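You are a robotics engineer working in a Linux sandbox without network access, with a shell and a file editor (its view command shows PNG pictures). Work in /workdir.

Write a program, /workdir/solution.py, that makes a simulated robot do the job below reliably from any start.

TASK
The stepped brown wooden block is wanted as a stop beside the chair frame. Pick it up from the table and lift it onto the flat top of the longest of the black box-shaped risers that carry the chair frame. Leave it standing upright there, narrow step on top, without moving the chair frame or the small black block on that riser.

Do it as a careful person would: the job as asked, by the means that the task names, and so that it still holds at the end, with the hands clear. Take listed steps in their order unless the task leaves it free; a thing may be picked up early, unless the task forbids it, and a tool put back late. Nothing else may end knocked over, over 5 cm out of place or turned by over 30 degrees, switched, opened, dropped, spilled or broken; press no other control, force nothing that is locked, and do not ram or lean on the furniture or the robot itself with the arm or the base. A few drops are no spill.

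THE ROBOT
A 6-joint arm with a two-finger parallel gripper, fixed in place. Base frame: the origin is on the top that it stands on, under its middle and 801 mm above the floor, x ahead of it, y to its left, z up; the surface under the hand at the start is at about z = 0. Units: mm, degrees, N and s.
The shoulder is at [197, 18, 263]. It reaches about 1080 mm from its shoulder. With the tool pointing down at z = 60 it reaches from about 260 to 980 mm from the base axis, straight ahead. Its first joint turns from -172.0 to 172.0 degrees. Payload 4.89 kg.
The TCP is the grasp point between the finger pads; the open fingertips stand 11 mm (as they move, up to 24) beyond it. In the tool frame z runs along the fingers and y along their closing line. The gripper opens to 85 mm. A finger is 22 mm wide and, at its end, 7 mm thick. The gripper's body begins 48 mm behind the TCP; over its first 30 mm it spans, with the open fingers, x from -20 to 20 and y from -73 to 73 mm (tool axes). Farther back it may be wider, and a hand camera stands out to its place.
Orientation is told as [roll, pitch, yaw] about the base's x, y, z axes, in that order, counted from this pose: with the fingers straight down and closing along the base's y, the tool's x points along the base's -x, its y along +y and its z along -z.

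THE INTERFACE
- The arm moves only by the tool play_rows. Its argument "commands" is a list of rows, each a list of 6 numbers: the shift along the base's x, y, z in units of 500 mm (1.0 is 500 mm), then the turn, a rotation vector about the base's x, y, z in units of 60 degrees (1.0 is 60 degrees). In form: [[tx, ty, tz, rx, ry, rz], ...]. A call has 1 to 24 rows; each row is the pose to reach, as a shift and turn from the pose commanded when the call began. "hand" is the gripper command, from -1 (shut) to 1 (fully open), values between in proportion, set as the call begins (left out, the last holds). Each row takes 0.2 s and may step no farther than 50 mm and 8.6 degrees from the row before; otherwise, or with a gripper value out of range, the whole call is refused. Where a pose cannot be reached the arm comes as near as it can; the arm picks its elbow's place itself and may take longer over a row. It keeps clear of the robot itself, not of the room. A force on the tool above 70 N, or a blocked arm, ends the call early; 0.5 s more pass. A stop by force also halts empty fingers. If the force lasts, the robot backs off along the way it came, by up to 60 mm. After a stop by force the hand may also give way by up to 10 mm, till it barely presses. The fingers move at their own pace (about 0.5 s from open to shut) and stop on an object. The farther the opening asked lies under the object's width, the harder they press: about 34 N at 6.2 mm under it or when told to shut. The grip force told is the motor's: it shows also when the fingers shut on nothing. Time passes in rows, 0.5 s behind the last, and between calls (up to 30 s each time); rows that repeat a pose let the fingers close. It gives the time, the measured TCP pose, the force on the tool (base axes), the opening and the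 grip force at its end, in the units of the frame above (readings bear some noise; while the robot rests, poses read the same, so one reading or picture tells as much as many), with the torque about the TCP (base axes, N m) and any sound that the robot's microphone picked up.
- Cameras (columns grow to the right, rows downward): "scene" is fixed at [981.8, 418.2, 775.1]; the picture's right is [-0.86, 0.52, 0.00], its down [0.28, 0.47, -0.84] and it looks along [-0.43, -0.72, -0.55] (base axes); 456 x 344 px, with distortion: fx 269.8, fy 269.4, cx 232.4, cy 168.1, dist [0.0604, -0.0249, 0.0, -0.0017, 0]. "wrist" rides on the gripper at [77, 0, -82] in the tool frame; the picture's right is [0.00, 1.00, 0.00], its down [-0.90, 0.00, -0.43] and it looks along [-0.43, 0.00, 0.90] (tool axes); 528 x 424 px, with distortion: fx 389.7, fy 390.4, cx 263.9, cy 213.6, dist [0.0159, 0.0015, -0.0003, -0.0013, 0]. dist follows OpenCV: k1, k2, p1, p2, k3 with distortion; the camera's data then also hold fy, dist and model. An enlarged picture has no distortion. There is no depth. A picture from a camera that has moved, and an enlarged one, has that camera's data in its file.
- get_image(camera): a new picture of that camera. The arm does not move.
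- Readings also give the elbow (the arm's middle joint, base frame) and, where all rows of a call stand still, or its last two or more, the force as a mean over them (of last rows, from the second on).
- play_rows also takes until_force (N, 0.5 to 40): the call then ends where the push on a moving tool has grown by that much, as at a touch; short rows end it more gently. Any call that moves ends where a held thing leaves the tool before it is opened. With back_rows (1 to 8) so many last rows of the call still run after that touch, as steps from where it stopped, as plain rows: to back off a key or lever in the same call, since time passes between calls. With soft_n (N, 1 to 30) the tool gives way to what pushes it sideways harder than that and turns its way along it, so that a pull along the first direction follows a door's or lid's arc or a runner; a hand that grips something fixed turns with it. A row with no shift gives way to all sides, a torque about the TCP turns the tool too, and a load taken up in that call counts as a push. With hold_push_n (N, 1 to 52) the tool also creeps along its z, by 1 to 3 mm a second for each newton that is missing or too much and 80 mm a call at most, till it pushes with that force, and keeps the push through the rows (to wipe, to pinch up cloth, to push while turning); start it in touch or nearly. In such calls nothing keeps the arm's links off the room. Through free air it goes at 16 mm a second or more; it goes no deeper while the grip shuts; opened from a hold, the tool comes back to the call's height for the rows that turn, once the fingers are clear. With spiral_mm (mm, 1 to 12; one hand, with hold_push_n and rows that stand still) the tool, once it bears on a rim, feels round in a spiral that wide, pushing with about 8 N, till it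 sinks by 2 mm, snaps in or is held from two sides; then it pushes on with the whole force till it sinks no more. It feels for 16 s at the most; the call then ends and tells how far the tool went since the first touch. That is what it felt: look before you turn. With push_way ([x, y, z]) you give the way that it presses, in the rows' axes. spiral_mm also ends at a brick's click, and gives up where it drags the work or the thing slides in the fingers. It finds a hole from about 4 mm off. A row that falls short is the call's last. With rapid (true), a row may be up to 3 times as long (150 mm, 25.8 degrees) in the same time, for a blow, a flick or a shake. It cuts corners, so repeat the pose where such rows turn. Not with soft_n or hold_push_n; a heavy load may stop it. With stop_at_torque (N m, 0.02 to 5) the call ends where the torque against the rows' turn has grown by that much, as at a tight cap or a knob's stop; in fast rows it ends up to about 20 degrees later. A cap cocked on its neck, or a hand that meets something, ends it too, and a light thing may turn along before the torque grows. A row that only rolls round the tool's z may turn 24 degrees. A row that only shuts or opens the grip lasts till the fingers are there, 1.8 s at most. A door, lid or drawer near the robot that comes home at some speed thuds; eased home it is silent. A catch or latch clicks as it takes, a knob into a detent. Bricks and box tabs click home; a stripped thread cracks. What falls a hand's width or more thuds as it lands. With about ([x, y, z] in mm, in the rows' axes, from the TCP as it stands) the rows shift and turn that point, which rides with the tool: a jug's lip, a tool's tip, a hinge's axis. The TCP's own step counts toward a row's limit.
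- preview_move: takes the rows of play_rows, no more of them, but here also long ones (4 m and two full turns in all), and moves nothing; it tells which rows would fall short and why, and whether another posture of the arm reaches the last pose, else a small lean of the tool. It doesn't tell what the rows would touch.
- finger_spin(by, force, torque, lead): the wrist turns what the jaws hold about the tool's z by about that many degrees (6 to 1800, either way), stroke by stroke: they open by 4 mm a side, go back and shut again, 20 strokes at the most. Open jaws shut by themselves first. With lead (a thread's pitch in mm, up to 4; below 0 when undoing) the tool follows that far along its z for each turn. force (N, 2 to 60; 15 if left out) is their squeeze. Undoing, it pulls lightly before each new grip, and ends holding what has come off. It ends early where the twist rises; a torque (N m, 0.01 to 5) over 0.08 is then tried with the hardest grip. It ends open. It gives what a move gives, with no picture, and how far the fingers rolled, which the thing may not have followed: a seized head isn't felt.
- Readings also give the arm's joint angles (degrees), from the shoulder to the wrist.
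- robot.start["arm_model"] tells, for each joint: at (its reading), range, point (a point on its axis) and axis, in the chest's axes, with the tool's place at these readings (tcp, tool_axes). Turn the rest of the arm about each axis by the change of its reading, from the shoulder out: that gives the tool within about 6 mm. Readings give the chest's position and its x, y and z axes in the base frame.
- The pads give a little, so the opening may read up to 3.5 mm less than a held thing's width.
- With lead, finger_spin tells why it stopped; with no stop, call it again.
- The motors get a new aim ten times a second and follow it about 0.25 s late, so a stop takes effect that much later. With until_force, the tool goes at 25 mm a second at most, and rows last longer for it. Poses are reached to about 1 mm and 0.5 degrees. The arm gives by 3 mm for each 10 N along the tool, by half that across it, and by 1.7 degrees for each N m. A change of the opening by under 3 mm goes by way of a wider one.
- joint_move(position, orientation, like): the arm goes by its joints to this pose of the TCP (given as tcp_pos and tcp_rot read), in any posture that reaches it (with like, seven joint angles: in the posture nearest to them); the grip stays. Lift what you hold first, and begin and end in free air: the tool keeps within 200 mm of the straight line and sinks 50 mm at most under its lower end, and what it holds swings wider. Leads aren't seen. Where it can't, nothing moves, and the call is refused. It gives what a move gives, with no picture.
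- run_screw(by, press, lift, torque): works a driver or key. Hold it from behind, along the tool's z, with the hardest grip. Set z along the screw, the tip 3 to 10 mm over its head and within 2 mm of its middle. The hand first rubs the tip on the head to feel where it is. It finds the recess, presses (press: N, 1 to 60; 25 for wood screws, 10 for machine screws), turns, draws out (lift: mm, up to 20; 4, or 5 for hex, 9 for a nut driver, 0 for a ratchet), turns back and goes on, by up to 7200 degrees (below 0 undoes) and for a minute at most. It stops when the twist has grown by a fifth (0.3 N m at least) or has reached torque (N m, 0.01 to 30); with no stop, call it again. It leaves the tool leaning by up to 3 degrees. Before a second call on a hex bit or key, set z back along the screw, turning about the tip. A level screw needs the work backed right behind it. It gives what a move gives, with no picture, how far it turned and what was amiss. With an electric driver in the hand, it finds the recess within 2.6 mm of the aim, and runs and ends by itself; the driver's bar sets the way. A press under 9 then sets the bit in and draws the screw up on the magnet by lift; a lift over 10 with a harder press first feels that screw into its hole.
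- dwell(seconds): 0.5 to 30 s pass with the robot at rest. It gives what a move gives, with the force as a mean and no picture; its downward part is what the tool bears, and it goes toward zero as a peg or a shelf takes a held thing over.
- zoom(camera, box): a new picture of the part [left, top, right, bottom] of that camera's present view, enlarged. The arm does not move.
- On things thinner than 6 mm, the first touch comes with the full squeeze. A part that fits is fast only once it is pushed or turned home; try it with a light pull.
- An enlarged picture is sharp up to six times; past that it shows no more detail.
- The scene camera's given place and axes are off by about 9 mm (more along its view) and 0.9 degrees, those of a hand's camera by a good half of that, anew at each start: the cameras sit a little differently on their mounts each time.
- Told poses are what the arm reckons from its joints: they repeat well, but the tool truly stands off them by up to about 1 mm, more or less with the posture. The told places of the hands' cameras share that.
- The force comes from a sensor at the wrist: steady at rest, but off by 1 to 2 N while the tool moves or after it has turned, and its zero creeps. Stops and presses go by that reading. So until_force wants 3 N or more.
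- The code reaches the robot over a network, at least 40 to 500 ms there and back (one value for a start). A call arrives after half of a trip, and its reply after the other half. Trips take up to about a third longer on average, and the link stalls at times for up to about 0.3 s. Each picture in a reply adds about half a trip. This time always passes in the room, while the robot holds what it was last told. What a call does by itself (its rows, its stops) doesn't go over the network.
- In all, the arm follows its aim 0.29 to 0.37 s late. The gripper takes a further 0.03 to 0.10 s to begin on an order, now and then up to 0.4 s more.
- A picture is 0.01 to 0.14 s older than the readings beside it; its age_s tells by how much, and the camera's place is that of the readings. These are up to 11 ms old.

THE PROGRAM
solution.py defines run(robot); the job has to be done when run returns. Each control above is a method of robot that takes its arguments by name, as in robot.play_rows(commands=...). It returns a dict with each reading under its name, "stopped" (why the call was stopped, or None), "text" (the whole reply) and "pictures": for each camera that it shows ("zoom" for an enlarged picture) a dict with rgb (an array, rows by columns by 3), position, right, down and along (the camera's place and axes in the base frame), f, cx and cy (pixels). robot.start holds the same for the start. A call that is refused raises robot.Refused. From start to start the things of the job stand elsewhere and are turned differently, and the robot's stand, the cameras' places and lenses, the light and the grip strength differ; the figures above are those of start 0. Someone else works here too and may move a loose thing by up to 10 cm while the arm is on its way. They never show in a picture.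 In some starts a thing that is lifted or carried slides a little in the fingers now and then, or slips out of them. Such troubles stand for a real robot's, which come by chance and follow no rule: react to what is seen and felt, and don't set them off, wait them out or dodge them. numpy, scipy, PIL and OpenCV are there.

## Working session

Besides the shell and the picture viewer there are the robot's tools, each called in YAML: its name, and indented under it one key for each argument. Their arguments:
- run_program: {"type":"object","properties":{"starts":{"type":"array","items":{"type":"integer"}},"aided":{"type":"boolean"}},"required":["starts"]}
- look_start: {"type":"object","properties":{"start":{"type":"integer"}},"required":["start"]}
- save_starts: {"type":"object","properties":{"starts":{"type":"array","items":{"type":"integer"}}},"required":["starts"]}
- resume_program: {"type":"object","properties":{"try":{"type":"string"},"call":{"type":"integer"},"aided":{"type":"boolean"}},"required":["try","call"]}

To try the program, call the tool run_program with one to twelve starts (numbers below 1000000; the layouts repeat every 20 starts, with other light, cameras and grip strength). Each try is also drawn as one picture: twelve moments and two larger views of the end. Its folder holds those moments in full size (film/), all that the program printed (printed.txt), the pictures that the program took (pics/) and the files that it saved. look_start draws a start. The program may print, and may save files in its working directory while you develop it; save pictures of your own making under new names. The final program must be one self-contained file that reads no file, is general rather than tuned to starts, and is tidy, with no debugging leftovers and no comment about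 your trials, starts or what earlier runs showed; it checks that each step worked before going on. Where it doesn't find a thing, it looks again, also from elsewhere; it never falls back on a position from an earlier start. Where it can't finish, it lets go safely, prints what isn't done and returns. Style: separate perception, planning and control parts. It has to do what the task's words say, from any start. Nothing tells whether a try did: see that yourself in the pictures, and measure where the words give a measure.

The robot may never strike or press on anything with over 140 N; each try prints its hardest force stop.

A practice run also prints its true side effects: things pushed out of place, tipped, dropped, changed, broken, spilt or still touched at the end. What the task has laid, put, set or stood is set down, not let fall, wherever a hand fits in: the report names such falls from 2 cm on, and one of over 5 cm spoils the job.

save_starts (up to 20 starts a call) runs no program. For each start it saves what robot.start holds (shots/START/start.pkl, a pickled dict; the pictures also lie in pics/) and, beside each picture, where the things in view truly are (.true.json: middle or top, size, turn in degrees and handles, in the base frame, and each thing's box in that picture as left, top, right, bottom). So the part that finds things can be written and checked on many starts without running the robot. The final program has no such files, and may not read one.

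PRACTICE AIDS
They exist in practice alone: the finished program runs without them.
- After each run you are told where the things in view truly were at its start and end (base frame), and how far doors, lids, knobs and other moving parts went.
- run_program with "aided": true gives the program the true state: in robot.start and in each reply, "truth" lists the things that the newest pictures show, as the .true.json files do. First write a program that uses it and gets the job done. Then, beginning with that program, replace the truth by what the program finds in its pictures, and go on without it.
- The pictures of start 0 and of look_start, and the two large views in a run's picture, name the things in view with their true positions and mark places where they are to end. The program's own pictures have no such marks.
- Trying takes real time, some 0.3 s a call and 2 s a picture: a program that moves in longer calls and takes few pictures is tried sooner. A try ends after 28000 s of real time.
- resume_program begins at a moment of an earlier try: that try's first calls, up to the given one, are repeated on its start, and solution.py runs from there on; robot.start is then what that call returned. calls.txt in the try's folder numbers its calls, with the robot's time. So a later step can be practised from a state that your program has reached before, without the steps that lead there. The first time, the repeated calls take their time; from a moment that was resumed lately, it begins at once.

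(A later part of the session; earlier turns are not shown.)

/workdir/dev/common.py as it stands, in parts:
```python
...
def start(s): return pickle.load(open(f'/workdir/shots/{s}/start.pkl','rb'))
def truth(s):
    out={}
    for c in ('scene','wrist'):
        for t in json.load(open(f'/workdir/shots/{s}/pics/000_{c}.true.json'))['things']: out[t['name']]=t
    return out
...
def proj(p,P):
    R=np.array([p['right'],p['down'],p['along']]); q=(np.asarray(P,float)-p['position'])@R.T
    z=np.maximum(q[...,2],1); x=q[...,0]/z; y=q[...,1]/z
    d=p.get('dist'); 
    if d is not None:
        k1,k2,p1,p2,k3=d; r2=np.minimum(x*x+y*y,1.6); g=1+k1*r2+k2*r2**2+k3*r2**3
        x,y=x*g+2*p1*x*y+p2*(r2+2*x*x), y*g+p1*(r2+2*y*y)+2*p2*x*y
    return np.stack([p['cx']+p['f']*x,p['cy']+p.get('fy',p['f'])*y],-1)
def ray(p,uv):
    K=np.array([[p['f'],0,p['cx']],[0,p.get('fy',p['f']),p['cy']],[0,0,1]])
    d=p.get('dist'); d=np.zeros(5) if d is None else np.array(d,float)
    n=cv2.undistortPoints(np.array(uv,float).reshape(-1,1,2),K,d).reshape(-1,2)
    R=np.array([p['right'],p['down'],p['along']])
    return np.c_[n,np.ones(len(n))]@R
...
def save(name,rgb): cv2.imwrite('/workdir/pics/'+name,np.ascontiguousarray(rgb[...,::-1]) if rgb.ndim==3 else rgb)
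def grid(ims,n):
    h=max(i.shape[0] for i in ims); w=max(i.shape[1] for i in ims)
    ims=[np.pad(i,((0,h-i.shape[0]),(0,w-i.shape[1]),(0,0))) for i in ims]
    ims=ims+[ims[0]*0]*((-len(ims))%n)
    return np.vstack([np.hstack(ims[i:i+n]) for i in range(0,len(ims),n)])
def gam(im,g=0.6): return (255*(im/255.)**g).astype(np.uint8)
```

View /workdir/pics/o.png

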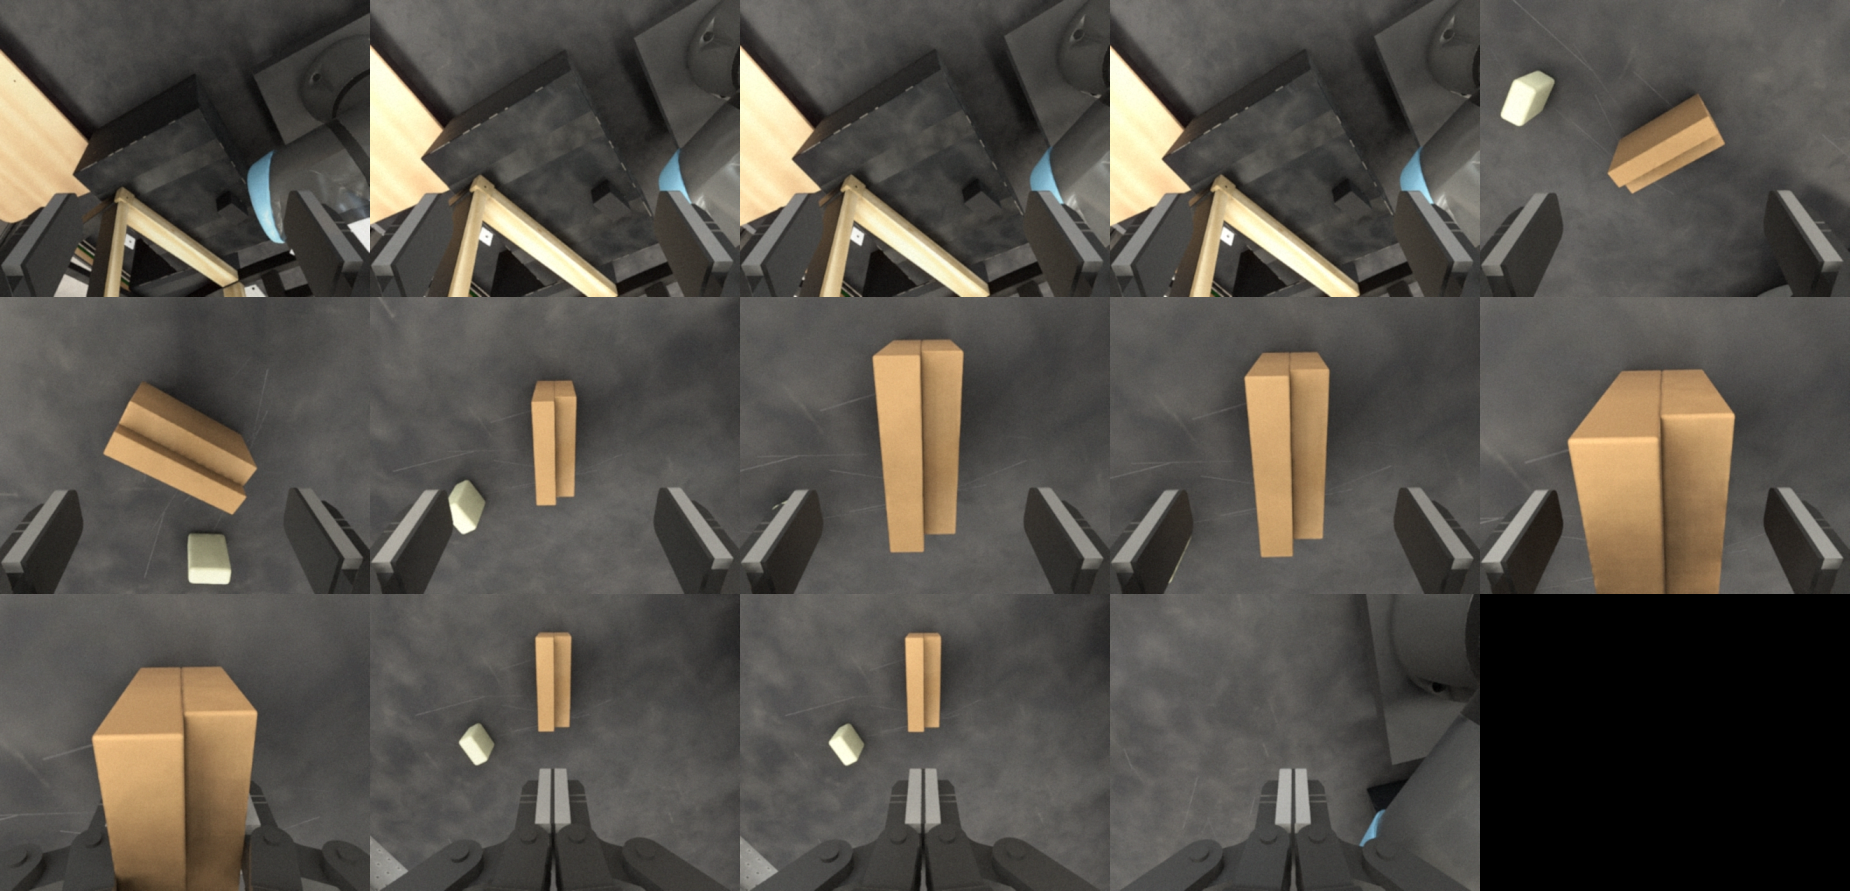

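View /workdir/runs/004_start1/film.png

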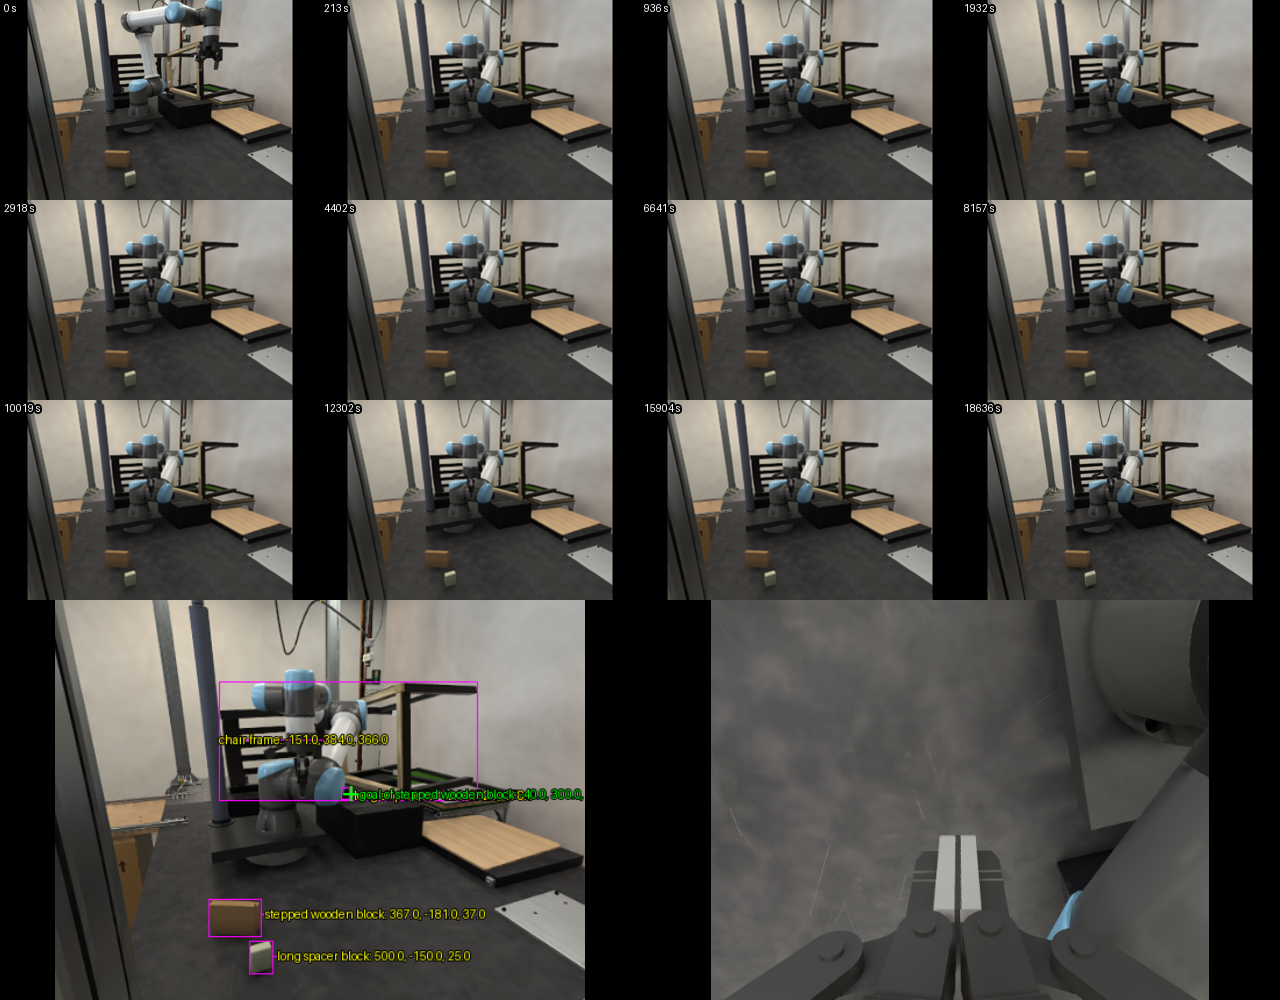

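```bash
cd /workdir/dev; rm -f ../runs/004_start1/calls.txt; cat > tri2.py <<'EOF'
from common import *
def tri(obs):
    A=np.zeros((3,3));b=np.zeros(3)
    for s,(u,v) in obs.items():
        p=start(s)['pictures']['scene']; d=ray(p,[(u%456,v%344)])[0]; d/=np.linalg.norm(d); M=np.eye(3)-np.outer(d,d); A+=M; b+=M@p['position']
    return np.linalg.solve(A,b).round()
print('foot',tri({1:(598,191),6:(1060,533),5:(620,543),12:(1245,178),14:(316,513),11:(583,192)}))
print('head',tri({5:(620,397),14:(334,357),16:(1091,385),2:(1231,46),13:(1637,10)}))
ims=[]
for s in [0,1,12,9,11,18,10,7]:
    p=start(s)['pictures']['scene']; k=3
    im=cv2.resize(gam(p['rgb'],.55),None,fx=k,fy=k,interpolation=cv2.INTER_CUBIC)
    f=lambda P:((proj(p,P)+.5)*k-.5).round().astype(np.int32)
    cv2.polylines(im,[f([(-200,-200,100),(140,-200,100),(140,125,100),(-200,125,100)])],True,(255,0,0),1)
    c=f([0,0,150]); im=np.pad(im,((400,400),(400,400),(0,0)))
    ims.append(im[c[1]+400-190:c[1]+400+170,c[0]+400-230:c[0]+400+230])
save('o.png',grid(ims,4))
EOF
python3 tri2.py
```

```text
foot [-115. -179.   90.]
head [ -65. -238.  891.]
```

View /workdir/pics/o.png

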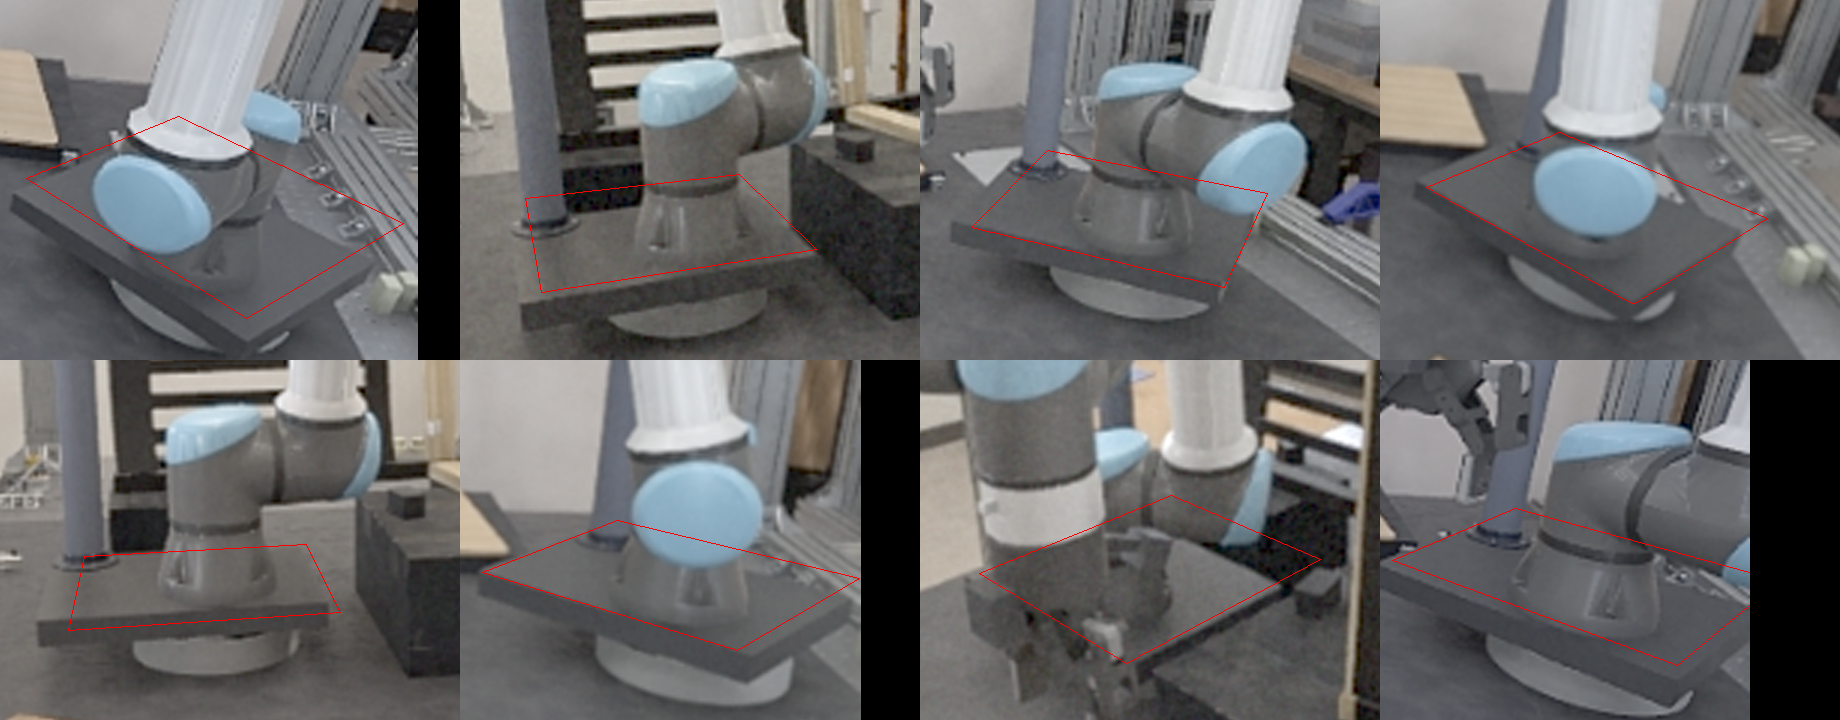

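```bash
mkdir -p /workdir/dev/src; cd /workdir/dev/src; cat > 0_head.py <<'EOF'
"""Stand the stepped wooden block on the long riser, beside the chair frame.

The file has five parts: shapes, perception, planning, control and the job itself.
Lengths are in mm and angles in degrees. A pose is a 4 x 4 matrix in the base frame.
Only the shapes of things are known beforehand; where they are is read from pictures.
"""
from collections import namedtuple
from itertools import product

import cv2
import numpy as np
from scipy import ndimage
from scipy.optimize import least_squares
from scipy.spatial.transform import Rotation


class Setback(Exception):
    """A step did not work, but the job may be taken up again."""


class GiveUp(Exception):
    """The job cannot be finished."""


# ======================================================================================
# Shapes
# ======================================================================================

def pose_at(x=0.0, y=0.0, z=0.0, yaw=0.0, pitch=0.0, roll=0.0):
    pose = np.eye(4)
    pose[:3, :3] = Rotation.from_euler("xyz", [roll, pitch, yaw], degrees=True).as_matrix()
    pose[:3, 3] = x, y, z
    return pose


def level_poses(places):
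    """The poses for an array of (x, y, yaw)."""
    places = np.asarray(places, float)
    poses = np.tile(np.eye(4), (len(places), 1, 1))
    poses[:, :3, :3] = Rotation.from_euler("z", places[:, 2:], degrees=True).as_matrix()
    poses[:, :2, 3] = places[:, :2]
    return poses


def carry(pose, points):
    """Points given in the frame of a pose (or of each of many), in the outer frame."""
    points = np.atleast_2d(points)
    return points @ np.swapaxes(pose[..., :3, :3], -1, -2) + pose[..., None, :3, 3]


def difference(start, end):
    """The shift and the rotation vector that lead from one pose to another."""
    turn = Rotation.from_matrix(end[:3, :3] @ start[:3, :3].T).as_rotvec(degrees=True)
    return end[:3, 3] - start[:3, 3], turn


def is_near(one, other, distance, angle):
    shift, turn = difference(one, other)
    return np.linalg.norm(shift) <= distance and np.linalg.norm(turn) <= angle


def lean(pose):
    """The angle between a pose's z axis and the vertical."""
    return np.degrees(np.arccos(np.clip(pose[2, 2], -1, 1)))


def wrap(angle):
    return (angle + 180) % 360 - 180


inverse = np.linalg.inv
CORNER_SIGNS = np.array(list(product((-1, 1), repeat=3)), float)


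class Box:
    """A box, given by the pose of its middle and its size."""

    def __init__(self, pose, size):
        self.pose = pose
        self.half = np.asarray(size, float) / 2

    @classmethod
    def bar(cls, start, end, width, depth, across):
        """A bar from start to end whose width lies along the direction `across`."""
        start, end = np.asarray(start, float), np.asarray(end, float)
        length = np.linalg.norm(end - start)
        x = (end - start) / length
        z = np.cross(x, across)
        z /= np.linalg.norm(z)
        pose = np.eye(4)
        pose[:3] = np.column_stack([x, np.cross(z, x), z, (start + end) / 2])
        return cls(pose, (length, width, depth))

    def at(self, frame):
        return Box(frame @ self.pose, 2 * self.half)

    def corners(self):
        return carry(self.pose, CORNER_SIGNS * self.half)

    def spine(self, count):
        """Points spread along the box's x axis."""
        return carry(self.pose, np.outer(np.linspace(-0.85, 0.85, count), [self.half[0], 0, 0]))

    def local(self, points):
        return (points - self.pose[:3, 3]) @ self.pose[:3, :3]

    def distance(self, points):
        """Distance from the surface, below zero inside."""
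        beyond = np.abs(self.local(points)) - self.half
        return np.linalg.norm(np.maximum(beyond, 0), axis=-1) + np.minimum(beyond.max(-1), 0)

    def hides(self, eye, points):
        """Whether the box lies between the eye and each point."""
        origin = self.local(eye)
        way = self.local(points) - origin + 1e-9
        inner = self.half - 0.5
        a, b = (-inner - origin) / way, (inner - origin) / way
        enters, leaves = np.minimum(a, b).max(-1), np.maximum(a, b).min(-1)
        return (enters < leaves) & (enters < 1) & (leaves > 0)


# The stepped block: a tall and a low slab side by side, about the middle of their bounds.
BLOCK = Box(np.eye(4), (100, 36, 74))
BLOCK_SLABS = [Box(pose_at(y=9), (100, 18, 74)), Box(pose_at(y=-9, z=-8), (100, 18, 58))]
# The ways that it can rest on a level surface.
RESTS = {
    "upright": pose_at(z=37),
    "on its back": pose_at(z=18, roll=-90),
    "on its front": pose_at(z=18, roll=90),
    "on one end": pose_at(z=50, pitch=90),
    "on the other end": pose_at(z=50, pitch=-90),
    "upside down": pose_at(z=37, roll=180),
}

# The long riser and the small black block, each about the middle of its footprint.
RISER_HEIGHT = 160
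RISER = Box(pose_at(z=RISER_HEIGHT / 2), (376, 270, RISER_HEIGHT))
BLACK_BLOCK = Box(pose_at(z=RISER_HEIGHT + 18), (54, 36, 36))

# The chair frame on its side: x runs from its back to its front, y toward its feet.
_SEAT = [(-134, 34, 172), (244, 34, 172), (209, 34, 557), (-152, 34, 482)]
SEAT_RAILS = [Box.bar(a, b, 46, 22, (0, 1, 0)) for a, b in zip(_SEAT, _SEAT[1:] + _SEAT[:1])]
CHAIR_POSTS = [Box.bar(a, b, 26, 32, (0, 0, 1)) for a, b in [
    ((209, 36, 557), (207, 472, 557)), ((244, 36, 175), (241, 472, 175)),
    ((-166, 60, 480), (-216, 468, 470)), ((-140, 60, 175), (-189, 463, 175)),
    ((-166, 10, 480), (-238, -466, 465)), ((-140, 10, 175), (-211, -463, 172))]]
CHAIR_HULL = [Box(pose_at(12, 241, 366), (494, 466, 412)),
              Box(pose_at(-186, -230, 328, yaw=-8), (90, 490, 336))]
# About where the risers must stand to carry the chair frame, in the chair's own frame.
RISER_UNDER_CHAIR = pose_at(127, -30, yaw=-11)
SMALL_RISERS = [Box(pose_at(-188, -378, 80, yaw=-11), (200, 176, RISER_HEIGHT)),
                Box(pose_at(-135, 208, 80, yaw=-11), (215, 255, RISER_HEIGHT))]

# The robot: its tool, the camera on it, and the fixed parts of its stand.
TOOL_DOWN = np.diag([-1.0, 1.0, -1.0, 1.0])
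CAMERA_ON_TOOL = np.array([77.0, 0.0, -82.0])
CAMERA_SLANT = 25.4
FULL_OPENING = 85.0
BASE_PLATE = Box(pose_at(0, -60, 50), (335, 345, 100))
MAST_PLACE, MAST_RADIUS = np.array([-115.0, -180.0]), 30.0
MAST_HEAD = Box(pose_at(-80, -220, 880), (150, 150, 130))


EOF
cat > 2_plan.py <<'EOF'
# ======================================================================================
# Planning
# ======================================================================================

def tool_spheres(gap):
    """Spheres (x, y, z, radius) in the tool frame that cover the hand at this opening."""
    spheres = [(0, 0, z, 44) for z in (-257, -215, -175, -135, -100)]
    spheres += [(84, 0, -95, 28), (-54, 0, -95, 32), (0, 0, -70, 22)]
    for side in (-1, 1):
        spheres += [(0, side * (gap / 4 + 28), -60, 24), (0, side * (gap / 2 + 14), -30, 17),
                    (0, side * (gap / 2 + 6), -8, 12), (0, side * (gap / 2 + 5), 12 - gap / 8, 11)]
    return np.array(spheres, float)


class Arm:
    """The arm's kinematics and outline. Joint angles come as arrays of N x 6."""

    def __init__(self, start):
        model = start["arm_model"]
        chest = np.eye(4)
        chest[:3] = np.column_stack([*start["chest axes"], start["chest position"]])
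        self.moving = [i for i, axis in enumerate(model["axis"]) if np.any(axis)]
        self.zero = np.array(model["at"])[self.moving]
        self.limits = np.array(model["range"])[self.moving]
        self.points = carry(chest, np.array(model["point"])[self.moving])
        self.axes = np.array(model["axis"])[self.moving] @ chest[:3, :3].T
        self.axes /= np.linalg.norm(self.axes, axis=1, keepdims=True)
        tool = np.eye(4)
        tool[:3] = np.column_stack([*model["tool_axes"], model["tcp"]])
        self.tool = chest @ tool

    def forward(self, joints):
        """The tool's poses, and the point and the axis of every joint."""
        joints = np.atleast_2d(joints)
        frame = np.tile(np.eye(4), (len(joints), 1, 1))
        points, axes = [], []
        for point, axis, angle in zip(self.points, self.axes, (joints - self.zero).T):
            points.append(carry(frame, point)[:, 0])
            axes.append(frame[:, :3, :3] @ axis)
            step = np.tile(np.eye(4), (len(joints), 1, 1))
            step[:, :3, :3] = Rotation.from_rotvec(np.outer(angle, axis), degrees=True).as_matrix()
            step[:, :3, 3] = point - step[:, :3, :3] @ point
            frame = frame @ step
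        return frame @ self.tool, np.stack(points, 1), np.stack(axes, 1)

    def solve(self, poses, seeds=None):
        """Joint angles, elbow up, for these tool poses, and which poses are in reach."""
        poses = np.reshape(poses, (-1, 4, 4))
        joints = self._seeds(poses) if seeds is None else np.array(seeds, float, ndmin=2)
        for _ in range(14):
            tools, points, axes = self.forward(joints)
            turn = Rotation.from_matrix(poses[:, :3, :3] @ tools[:, :3, :3].swapaxes(1, 2))
            error = np.hstack([(poses - tools)[:, :3, 3] / 300, turn.as_rotvec()])
            levers = np.cross(axes, tools[:, None, :3, 3] - points) / 300
            effect = np.concatenate([levers, axes], 2)
            step = np.linalg.solve(effect @ effect.swapaxes(1, 2) + 1e-3 * np.eye(6),
                                   effect @ error[..., None])[..., 0]
            joints += np.degrees(step / np.maximum(1, np.abs(step).max(1, keepdims=True) / 0.4))
        if seeds is None:
            joints[:, [0, 5]] = wrap(joints[:, [0, 5]])
        inside = (joints > self.limits[:, 0] + 4) & (joints < self.limits[:, 1] - 4)
        supple = (joints[:, 2] > 15) & (np.abs(joints[:, 4] - 90) < 70)
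        return joints, (np.abs(error).max(1) < 0.003) & inside.all(1) & supple

    def _seeds(self, poses):
        way = poses[:, :2, 3] - 240 * poses[:, :2, 2] - self.points[0, :2]
        heading = np.degrees(np.arctan2(way[:, 1], way[:, 0])) - 20
        yaw = np.degrees(np.arctan2(-poses[:, 0, 1], poses[:, 1, 1]))
        seeds = np.tile([0.0, 0, 110, 110, 90, 0], (len(poses), 1))
        seeds[:, 0], seeds[:, 5] = heading, wrap(heading - yaw)
        return seeds

    def spheres(self, joints, on_tool):
        """Middles and radii of spheres covering the trunk, the forearm and the tool."""
        tools, points, axes = self.forward(joints)
        base, shoulder, elbow, wrist, knuckle, _ = points.swapaxes(0, 1)
        side, twist = axes[:, 1], axes[:, 4]

        def links(*specs):
            middles = [np.linspace(a, b, count, axis=1) for a, b, count, _ in specs]
            return np.concatenate(middles, 1), np.concatenate([[r] * n for _, _, n, r in specs])

        trunk = links((base - [0, 0, 100], base + [0, 0, 15], 3, 64),
                      (base + 50 * side, shoulder + 20 * side, 3, 64),
                      (shoulder, elbow + 131 * side, 9, 50))
        forearm = links((elbow + 12 * side, elbow + 145 * side, 5, 62), (elbow, wrist, 9, 44),
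                        (wrist - 15 * side, knuckle, 4, 44),
                        (knuckle + 18 * twist, knuckle - 60 * twist, 3, 44))
        return trunk, forearm, (carry(tools, on_tool[:, :3]), on_tool[:, 3])


class Planner:
    """Chooses poses and routes that keep the arm off the known things and off itself."""

    ROOMY = 45.0        # more clearance than this is of no further worth
    TIGHT = 12.0        # less than this is not accepted
    SELF_BONUS = 10.0   # the robot's own parts are known better than the room

    def __init__(self, arm):
        self.arm = arm
        self.fixtures = []
        self.random = np.random.default_rng(0)

    def clearance(self, joints, on_tool, loose=()):
        """The least distance from anything, for each set of joint angles."""
        trunk, forearm, tool = self.arm.spheres(joints, on_tool)
        middles = np.concatenate([trunk[0], forearm[0], tool[0]], 1)
        radii = np.concatenate([trunk[1], forearm[1], tool[1]])
        room = [box.distance(middles) - radii for box in (*self.fixtures, *loose)]
        apart = np.linalg.norm(tool[0][:, :, None] - trunk[0][:, None], axis=-1)
        own = [(apart - trunk[1]).min(2) - tool[1], BASE_PLATE.distance(tool[0]) - tool[1],
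               np.linalg.norm(middles[..., :2] - MAST_PLACE, axis=-1) - MAST_RADIUS - radii,
               MAST_HEAD.distance(middles) - radii]
        table = (middles[..., 2] - radii).min(1) + self.TIGHT
        return np.min([table] + [gaps.min(1) for gaps in room]
                      + [gaps.min(1) + self.SELF_BONUS for gaps in own], 0)

    def route(self, start, goal, on_tool, loose=()):
        """Tool poses along a smooth way between two sets of joint angles, or None.

        The straight way in joint space is bent by a few waves, which leave the tool's
        lean as it is, till it has as much room as its two ends allow."""
        def paths(bends, count):
            t = np.linspace(0, 1, count)
            waves = np.sin(np.pi * np.outer(t, [1, 2, 3]))
            mixes = np.array([[1, 0, 0, 0, 0, 0], [0, 1, 0, 1, 0, 0], [0, 0, 1, 1, 0, 0]])
            return start + np.outer(t, goal - start) + waves @ bends @ mixes

        ends = self.clearance(np.array([start, goal]), on_tool, loose)

        def judge(bends, count):
            joints = paths(bends, count)
            flat = joints.reshape(-1, 6)
            room = self.clearance(flat, on_tool, loose).reshape(-1, count)
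            places = self.arm.forward(flat)[0][:, :3, 3].reshape(-1, count, 3)
            wanted = np.full(room.shape, self.ROOMY)
            for end, index in zip(ends, (0, -1)):
                away = np.linalg.norm(places - places[:, [index]], axis=-1)
                wanted = np.minimum(wanted, end + 0.1 * away)
            lack = np.maximum(wanted - room, 0)
            length = np.linalg.norm(np.diff(places, axis=1), axis=-1).sum(1)
            beyond = np.abs(joints - np.clip(joints, *self.arm.limits.T)).max((1, 2))
            return length + 15 * lack.max(1) + 15 * lack.mean(1) + 200 * beyond, lack.max(1), room

        best, spread = np.zeros((3, 3)), np.outer([14.0, 7, 4], [0.6, 1, 1])
        if judge(best[None], 40)[1][0] > 3:
            for _ in range(7):
                bends = best + spread * self.random.standard_normal((40, 3, 3))
                bends[0] = best
                order = np.argsort(judge(bends, 24)[0])
                best, spread = bends[order[0]], 0.3 * spread + 0.6 * bends[order[:8]].std(0)
        if judge(best[None], 80)[2].min() < min(self.TIGHT, ends.min() - 3):
            return None
        return self.arm.forward(paths(best, 240))[0]


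EOF
cat > 3_control.py <<'EOF'
# ======================================================================================
# Control
# ======================================================================================

class Hand:
    """Moves the tool, works the fingers and keeps the newest readings."""

    CALL_LIMIT = 500

    def __init__(self, robot, arm):
        self.robot = robot
        self.arm = arm
        self.reading = robot.start
        self.calls = 0

    @property
    def pose(self):
        roll, pitch, yaw = self.reading["tcp_rot"]
        return pose_at(*self.reading["tcp_pos"], yaw, pitch, roll) @ TOOL_DOWN

    @property
    def joints(self):
        return np.array(self.reading["joint angles"], float)[self.arm.moving]

    @property
    def gap(self):
        return self.reading["finger_gap"]

    def call(self, name, **arguments):
        self.calls += 1
        if self.calls == self.CALL_LIMIT:
            raise GiveUp("too many steps were needed")
        try:
            return getattr(self.robot, name)(**arguments)
        except self.robot.Refused as refusal:
            raise Setback(f"the robot refused a call: {refusal}") from refusal

    def play(self, poses, **options):
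        """Run through the poses in one call. Tells why it was stopped, or None."""
        steps = [difference(self.pose, pose) for pose in poses]
        rows = [np.r_[shift / 500, turn / 60].tolist() for shift, turn in steps]
        self.reading = self.call("play_rows", commands=rows, **options)
        return self.reading["stopped"]

    def follow(self, path, pace):
        """Go along a dense path at `pace` mm a row, easing in and out. Tells if it arrived."""
        steps = [difference(a, b) for a, b in zip(path, path[1:])]
        effort = np.cumsum([0] + [max(np.linalg.norm(shift) / pace, np.linalg.norm(turn) / 6)
                                  for shift, turn in steps])
        legs = max(1, int(np.ceil(effort[-1] / 21)))
        strides = np.r_[0.5, np.ones(max(0, int(np.ceil(effort[-1] / legs)) - 1)), 0.5]
        for leg in range(legs):
            marks = (leg + np.cumsum(strides) / strides.sum()) * effort[-1] / legs
            poses = [path[np.abs(effort - mark).argmin()] for mark in marks]
            if self.play(poses) or not is_near(self.pose, poses[-1], 8, 3):
                return False
        return True

    def slide(self, goal, pace=20, **options):
        """A short straight move. Tells why it was stopped, or None."""
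        start = self.pose
        shift, turn = difference(start, goal)
        count = max(np.linalg.norm(shift) / pace, np.linalg.norm(turn) / 6)
        poses = []
        for share in np.linspace(0, 1, int(np.clip(np.ceil(count), 1, 24)) + 1)[1:]:
            pose = start.copy()
            pose[:3, :3] = Rotation.from_rotvec(share * turn, degrees=True).as_matrix() @ start[:3, :3]
            pose[:3, 3] += share * shift
            poses.append(pose)
        return self.play(poses, **options)

    def set_opening(self, gap):
        self.play([self.pose] * 3, hand=float(2 * gap / FULL_OPENING - 1))


EOF
cd ..; cat > t_place.py <<'EOF'
exec(open('src/0_head.py').read()); exec(open('src/2_plan.py').read())
import common as C, time
s=1; st=C.start(s); r=C.room(s); W=pose_at(r[0],r[1],yaw=np.degrees(r[2]))
arm=Arm(st); P=Planner(arm); chair=W@pose_at(-146,367,yaw=11)
P.fixtures=[b.at(chair) for b in CHAIR_HULL+SMALL_RISERS]+[RISER.at(W@pose_at(-16,362)),BLACK_BLOCK.at(W@pose_at(-42,272,yaw=14))]
P.SELF_BONUS=0
for q in [[28.5,-34.5,112.3,75.5,86.5,-121.6],[-41.1,-62.3,143.4,81.4,90.2,-115.7]]:
    f=P.fixtures; print(arm.forward(q)[0][0,:3,3].round(), P.clearance(np.array([q]),tool_spheres(85))); P.fixtures=[]; print('self',P.clearance(np.array([q]),tool_spheres(0))); P.fixtures=f
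P.fixtures=P.fixtures[:2]+P.fixtures[-1:]
for xy in [(55,300),(55,315),(65,310),(-130,300)]:
  for tilt in [0,10,20,30,40]:
    out=[]
    for yaw in range(-30,121,15):
        g=W@pose_at(*xy,197,yaw=yaw,pitch=tilt)@TOOL_DOWN
        q,ok=arm.solve(np.array([g,pose_at(z=45)@g,g@pose_at(z=-85)]))
        out.append(int(P.clearance(q,tool_spheres(55)).min()) if ok.all() else None)
    print(xy,tilt,out)
EOF
python3 t_place.py
```

```text
[194. 242. 451.] [1.62759191]
self [1.62759191]
[232.  27. 280.] [-44.71611705]
self [29.06470892]
(55, 300) 0 [-61, -61, -61, -61, -61, -61, -61, -61, -61, -61, -61]
(55, 300) 10 [-80, -62, -44, -29, -16, -5, 0, 2, -2, -4, -12]
(55, 300) 20 [-66, -45, -19, 7, 26, 7, -20, -37, -46, -48, -42]
(55, 300) 30 [-31, -22, 8, 41, 25, 7, -26, -52, -85, -102, -93]
(55, 300) 40 [2, 9, 45, 41, 18, 1, -26, -58, -91, -133, -139]
(55, 315) 0 [-43, -43, -43, -43, -43, -43, -43, -44, -44, -44, -44]
(55, 315) 10 [-59, -43, -28, -12, 1, 11, 1, -10, -17, -18, -14]
(55, 315) 20 [-52, -34, -3, 25, 17, -3, -33, -51, -61, -63, -57]
(55, 315) 30 [-35, -9, 25, 26, 10, -3, -31, -62, -86, -117, -108]
(55, 315) 40 [-6, 19, 39, 28, 3, -13, -34, -63, -97, -130, -154]
(65, 310) 0 [-46, -46, -46, -46, -46, -46, -46, -46, -46, -46, -46]
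(65, 310) 10 [-66, -48, -29, -14, -1, 8, 8, -3, -10, -12, -7]
(65, 310) 20 [-51, -31, -3, 22, 24, 7, -22, -44, -54, -56, -50]
(65, 310) 30 [-28, -7, 25, 33, 17, 5, -21, -54, -78, -110, -101]
(65, 310) 40 [2, 23, 46, 35, 12, -6, -22, -56, -91, -122, -147]
(-130, 300) 0 [-38, -38, -38, -38, -38, -38, -38, -38, -38, -38, -38]
(-130, 300) 10 [-58, -67, -66, -55, -42, -30, -19, -31, -38, -39, -35]
(-130, 300) 20 [-80, -72, -66, -39, -11, -32, -55, -72, -81, -83, -77]
(-130, 300) 30 [-72, -76, -52, -7, -22, -62, -96, -120, -122, -122, -122]
(-130, 300) 40 [None, -72, -27, 4, -38, -90, -133, -157, -157, -159, -157]
```

```bash
cd /workdir/dev; python3 - <<'EOF'
s=open('src/2_plan.py').read().rstrip()+'\n'
s=s.replace('''class Arm:''','''def held_spheres(grip):
    """The same for the hand and the block; `grip` is the tool's pose in the block's frame."""
    middles = carry(inverse(grip), np.array(list(product((-42, 0, 42), (-10, 10), (-29, 29)))))
    return np.vstack([tool_spheres(40), np.column_stack([middles, np.full(len(middles), 9)])])


def side_grip(tilt, flip):
    """The tool's pose on the upright block: across its width, as deep as the palm allows."""
    slant = np.radians(tilt)
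    depth = min(48 * np.cos(slant) - 20 * abs(np.sin(slant)) - 7, BLOCK.half[2])
    return pose_at(z=BLOCK.half[2] - depth, yaw=180 * flip, pitch=tilt) @ TOOL_DOWN


def backed_off(tool):
    """The pose from which the fingers come in along their own direction."""
    return tool @ pose_at(z=-85)


def raised(pose, height=45):
    return pose_at(z=height) @ pose


class Arm:''')
s+='''
    def room_at(self, stages, loose=()):
        """For rival moves, each a run of stages (tool poses, spheres on the tool): their least
        clearance, which is -inf if out of reach, and their joint angles at the first stage."""
        least, first, joints = np.inf, None, None
        for poses, on_tool in stages:
            joints, reached = self.arm.solve(poses, joints)
            first = joints if first is None else first
            room = self.clearance(joints, on_tool, loose)
            least = np.minimum(least, np.where(reached, room, -np.inf))
        return least, first

    def view(self, joints, points, distance, slants, on_tool, loose=(), unlike=()):
        """A tool pose from which the hand's camera sees the points well, or None.
        It is turned away from the poses `unlike`, so that it shows something new."""
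        target = np.mean(points, 0)
        poses = []
        for heading, slant, far in product(range(0, 360, 15), slants, (1, 1.25)):
            eye = carry(pose_at(*target, yaw=heading, pitch=-slant), [0, 0, far * distance])[0]
            poses.append(pose_at(*eye, yaw=heading, pitch=CAMERA_SLANT - slant - 5) @ TOOL_DOWN
                         @ pose_at(*-CAMERA_ON_TOOL))
        poses = np.array(poses)
        room, goals = self.room_at([(poses, on_tool)], loose)
        worth = np.minimum(room, 70) - 0.06 * np.abs(goals - joints).max(1)
        worth[room < self.TIGHT] = -np.inf
        middles, radii = self.arm.spheres(goals, on_tool)[0]
        for i in np.flatnonzero(np.isfinite(worth)):
            worth[i] += 120 * self._in_sight(poses[i], points, middles[i], radii).mean()
            for other in unlike:
                worth[i] -= 0.6 * max(0, 70 - np.linalg.norm(difference(other, poses[i])[1]))
        return poses[worth.argmax()] if np.isfinite(worth.max()) else None

    def _in_sight(self, tool, points, middles, radii):
        camera = tool @ pose_at(*CAMERA_ON_TOOL, pitch=-CAMERA_SLANT)
        up, right, depth = carry(inverse(camera), points).T
        seen = (np.abs(up) < 0.5 * depth) & (np.abs(right) < 0.63 * depth)
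        seen &= (up > -0.12 * depth) | (np.abs(right) < 0.33 * depth)
        eye = camera[:3, 3]
        for box in self.fixtures:
            seen &= ~box.hides(eye, points)
        return seen & ~spheres_hide(middles, radii, eye, points)

    def grip_and_spot(self, block, bench, loose=()):
        """How to hold the upright block and where to stand it, with the most room at both."""
        best = (-np.inf, None, None)
        for tilt in (0, 15, 25, 32, 40, -15, -25):
            grips = np.array([side_grip(tilt, flip) for flip in (0, 1)])
            tools, wide = block @ grips, tool_spheres(FULL_OPENING)
            room, joints = self.room_at([(tools, wide), (backed_off(tools), wide)], loose)
            flip = np.argmax(np.minimum(room, 20) - 0.02 * np.abs(joints[:, 5]))
            if room[flip] < self.TIGHT:
                continue
            spot, worth = self.spot(grips[flip], bench)
            worth -= 0.25 * abs(tilt) + 5 * (tilt < 0)
            if worth > best[0]:
                best = (worth, grips[flip], spot)
        return best[1:]

    def spot(self, grip, bench):
        """The best pose for the block on the riser when it is held so, and its worth."""
        places = list(product(range(-150, 151, 6), range(-102, 103, 6), range(0, 360, 10)))
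        spots = bench.riser @ level_poses(places) @ pose_at(z=RISER_HEIGHT) @ RESTS["upright"]
        foot = carry(spots, np.array(list(product((-50, -25, 0, 25, 50), (-18, 0, 18), [-30]))))
        inside = RISER.half[:2] - np.abs(RISER.at(bench.riser).local(foot)[..., :2])
        along, toward, _ = carry(inverse(bench.chair), foot).T
        margin = np.min([inside.min((1, 2)) + 10, -toward.max(0) - 20,
                         BLACK_BLOCK.at(bench.black_block).distance(foot).min(1) + 8], 0)
        past_frame = np.maximum(along.max(0) - (_SEAT[1][0] - 12), 0)
        worth = np.where(margin > self.TIGHT + 8, np.minimum(margin, 40) - 0.7 * past_frame, -np.inf)
        few = np.argsort(-worth)[:1500]
        tools, narrow = spots[few] @ grip, tool_spheres(RELEASE_OPENING)
        room, joints = self.room_at([(tools, narrow), (raised(tools), narrow),
                                     (backed_off(tools), narrow)])
        worth = worth[few] + np.minimum(room, 35) - 0.02 * np.abs(joints[:, 5])
        worth[room < self.TIGHT] = -np.inf
        return spots[few[worth.argmax()]], worth.max()


'''
s=s.replace('''def tool_spheres(gap):''','''RELEASE_OPENING = 62.0


def tool_spheres(gap):''')
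open('src/2_plan.py','w').write(s)
s=open('src/0_head.py').read()
s=s.replace('''# The stepped block: a tall''','''def spheres_hide(middles, radii, eye, points):
    """Whether any of the spheres lies between the eye and each point."""
    ways = points - eye
    share = np.clip(ways @ (middles - eye).T / (ways ** 2).sum(1, keepdims=True), 0, 1)
    return (np.linalg.norm(eye + share[..., None] * ways[:, None] - middles, axis=-1) < radii).any(1)


# The stepped block: a tall''')
open('src/0_head.py','w').write(s)
EOF
cat > aided_job.py <<'EOF'
import pickle, time
Bench = namedtuple("Bench", "chair riser black_block")
def run(robot):
    arm=Arm(robot.start); P=Planner(arm); H=Hand(robot,arm); H.CALL_LIMIT=90; log=[]
    def TT(rep): return {t['name']:t for t in rep.get('truth',[])}
    T=TT(robot.start); c=T['long stop block']; bb=pose_at(*c['centre'][:2],yaw=c['yaw']); W=bb@inverse(pose_at(-42,272,yaw=14))
    B=Bench(W@pose_at(-146,367,yaw=11),W@pose_at(-16,362),bb)
    P.fixtures=[b.at(B.chair) for b in CHAIR_HULL+SMALL_RISERS]+[RISER.at(B.riser),BLACK_BLOCK.at(bb)]
    def shot(tag,cam='wrist'):
        r=H.call('get_image',camera=cam); log.append((tag,r,{k:v for k,v in H.reading.items() if k!='pictures'})); T.update(TT(r))
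    def blk():
        b=T['stepped wooden block']; return pose_at(*b['centre'],yaw=b['yaw'])
    def tell(tag):
        L=H.reading; b=T['stepped wooden block']
        print(tag,L['clock'],'z',L['tcp_pos'][2],'gap',L['finger_gap'],L['grasp_force'],'rel',(inverse(H.pose)@blk())[:3,3].round(),'tilt',b['tilt'],L['stopped'] or '')
    def travel(goal,sph,loose=(),pace=35):
        q,ok=arm.solve(goal); path=P.route(H.joints,q[0],sph,loose)
        if path is None or not ok[0]: raise GiveUp('no route')
        path[-1]=goal
        if not H.follow(path,pace): raise GiveUp('short '+H.reading['text'])
    wide=tool_spheres(85)
    try:
        pts=carry(B.riser,np.array([(x,y,162) for x in (-60,60,188) for y in (-135,-50,30)]+[(190,-137,80),(190,50,80),(-26,-90,200)]))
        seen=[]
        for k in range(2):
            v=P.view(H.joints,pts,380,(20,30,40),wide,unlike=seen); seen.append(v); travel(v,wide); shot('riser')
        seen=[]
        for k in range(2):
            v=P.view(H.joints,BLOCK.at(blk()).corners(),250,(20,30),wide,[BLOCK.at(blk())],unlike=seen); seen.append(v); travel(v,wide); shot('block')
        b0=blk(); grip,spot=P.grip_and_spot(b0,B)
        print('tilt',round(180-lean(grip)),'spot',(inverse(W)@spot)[:3,3].round())
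        travel(backed_off(b0@grip),wide,[BLOCK.at(b0)]); shot('pre')
        if not is_near(b0,blk(),3,3):
            print('MOVED',difference(b0,blk())); b0=blk(); travel(backed_off(b0@grip),wide,[BLOCK.at(b0)]); shot('pre')
        H.slide(b0@grip,until_force=10); shot('low'); H.set_opening(0); shot('shut'); tell('shut')
        H.slide(raised(H.pose)); shot('lift'); tell('lift')
        if H.gap<30: raise GiveUp(H.reading['text'])
        travel(raised(spot@grip),held_spheres(grip),pace=30); shot('over'); tell('over')
        H.slide(raised(spot@grip,-6),pace=4,until_force=4); shot('down'); tell('down')
        H.set_opening(RELEASE_OPENING); H.slide(backed_off(H.pose)); shot('end')
    except GiveUp as e:
        print('GAVE UP',str(e)[:300].replace('\n','; ')); shot('fail'); tell('fail'); shot('fail','scene')
    pickle.dump(log,open('log.pkl','wb'))
EOF
cat src/0_head.py src/2_plan.py src/3_control.py aided_job.py > ../solution.py
cat > fake.py <<'EOF'
"""kinematic stand-in for dry runs of the planner"""
import sys,time; sys.path.insert(0,'/workdir')
import common as C, numpy as np, solution as S
from scipy.spatial.transform import Rotation as Rot
class Fake:
    class Refused(Exception): pass
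    def __init__(s,k):
        s.start=C.start(k); s.start['truth']=list(C.truth(k).values()); s.arm=S.Arm(s.start); s.q=s.arm.zero.copy(); s.T=s.arm.forward(s.q)[0][0]; s.gap=85; s.t=0; s.qs=[]
    def get_image(s,camera): return {'truth':[]}
    def play_rows(s,commands,hand=None,**k):
        assert 1<=len(commands)<=24; T0=s.T.copy()
        for r in commands:
            T=T0.copy(); T[:3,3]+=np.array(r[:3])*500; T[:3,:3]=Rot.from_rotvec(np.array(r[3:])*60,degrees=True).as_matrix()@T0[:3,:3]
            assert S.is_near(s.T,T,50,8.6)
            q,ok=s.arm.solve(T,s.q); s.q=q[0]; s.T=T; s.t+=.2; s.qs.append(s.q)
        if hand is not None: s.gap=max(36,(hand+1)*42.5)
        return {'stopped':None,'text':'','clock':round(s.t,1),'tcp_pos':s.T[:3,3].round(1).tolist(),'tcp_rot':Rot.from_matrix((s.T@S.TOOL_DOWN)[:3,:3]).as_euler('xyz',degrees=True),'finger_gap':s.gap,'grasp_force':0,'joint angles':np.insert(s.q,2,0)}
for k in map(int,sys.argv[1:]):
    t=time.time(); f=Fake(k); S.run(f); print(k,'cpu',round(time.time()-t,1),np.min(f.qs,0).round(),np.max(f.qs,0).round())
EOF
timeout 500 python3 fake.py 0 1 2 9 10 12 13 14 19 | grep -v -e ^shut -e ^lift -e ^over -e ^down
```

```text
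tilt 32 spot [ 74. 302. 197.]
0 cpu 8.7 [-100.  -29.   81.   90.   74. -111.] [ -2.  42. 125. 148. 121.  42.]
tilt 32 spot [ 62. 308. 197.]
1 cpu 8.2 [ -75.  -28.   83.   66.   67. -165.] [ 47.  19. 143. 137.  90.  42.]
tilt 32 spot [ 62. 308. 197.]
2 cpu 7.9 [ -64.  -18.   83.   66.   72. -168.] [ 47.  28. 136. 131.  96.  32.]
tilt 32 spot [ 74. 302. 197.]
9 cpu 9.0 [ -94.  -32.   88.   84.   64. -113.] [ -7.  18. 146. 151. 121.  61.]
tilt 32 spot [ 62. 308. 197.]
10 cpu 9.4 [ -82.  -26.   83.   66.   72. -169.] [ 47.  26. 137. 131. 109.  35.]
tilt 32 spot [ 74. 302. 197.]
12 cpu 9.2 [ -82.   -7.   90.   92.   65. -117.] [-15.  25. 134. 151. 120.  90.]
tilt 32 spot [ 74. 302. 197.]
13 cpu 8.7 [-112.  -38.   98.   86.   72. -111.] [ -7.  29. 139. 148. 121.  42.]
tilt 32 spot [ 74. 302. 197.]
14 cpu 8.4 [-106.  -42.   97.   85.   73. -104.] [ 22.  32. 136. 143. 122.  78.]
tilt 32 spot [ 74. 302. 197.]
19 cpu 8.8 [-100.  -22.  103.   89.   73. -154.] [-19.  25. 134. 155. 120.  31.]
```

```bash
cd /workdir/dev; python3 - <<'EOF'
s=open('src/2_plan.py').read()
s=s.replace("np.minimum(margin, 40) - 0.7 * past_frame","np.minimum(margin, 36) - 1.1 * past_frame")
open('src/2_plan.py','w').write(s)
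s=open('aided_job.py').read()
s=s.replace("[RISER.at(B.riser),","[RISER.at(raised(B.riser,-14)),")
open('aided_job.py','w').write(s)
EOF
cat src/0_head.py src/2_plan.py src/3_control.py aided_job.py > ../solution.py; timeout 500 python3 fake.py 0 1 12 14 | grep -v -e ^shut -e ^lift -e ^over -e ^down
```

```text
tilt 0 spot [ 56. 302. 197.]
0 cpu 8.4 [-100.  -29.   91.   90.   74.  -92.] [ -1.  34. 133. 149.  96.  42.]
tilt 32 spot [ 50. 308. 197.]
1 cpu 9.2 [ -75.  -23.   83.   66.   67. -165.] [ 48.  19. 145. 137.  90.  42.]
tilt 0 spot [ 56. 302. 197.]
12 cpu 8.8 [-82.  -4.  90.  92.  90. -36.] [-15.  25. 138. 161.  90.  90.]
tilt 0 spot [ 56. 302. 197.]
14 cpu 8.1 [-106.  -42.   97.   85.   73.  -85.] [  3.  27. 138. 157.  97.  78.]
```

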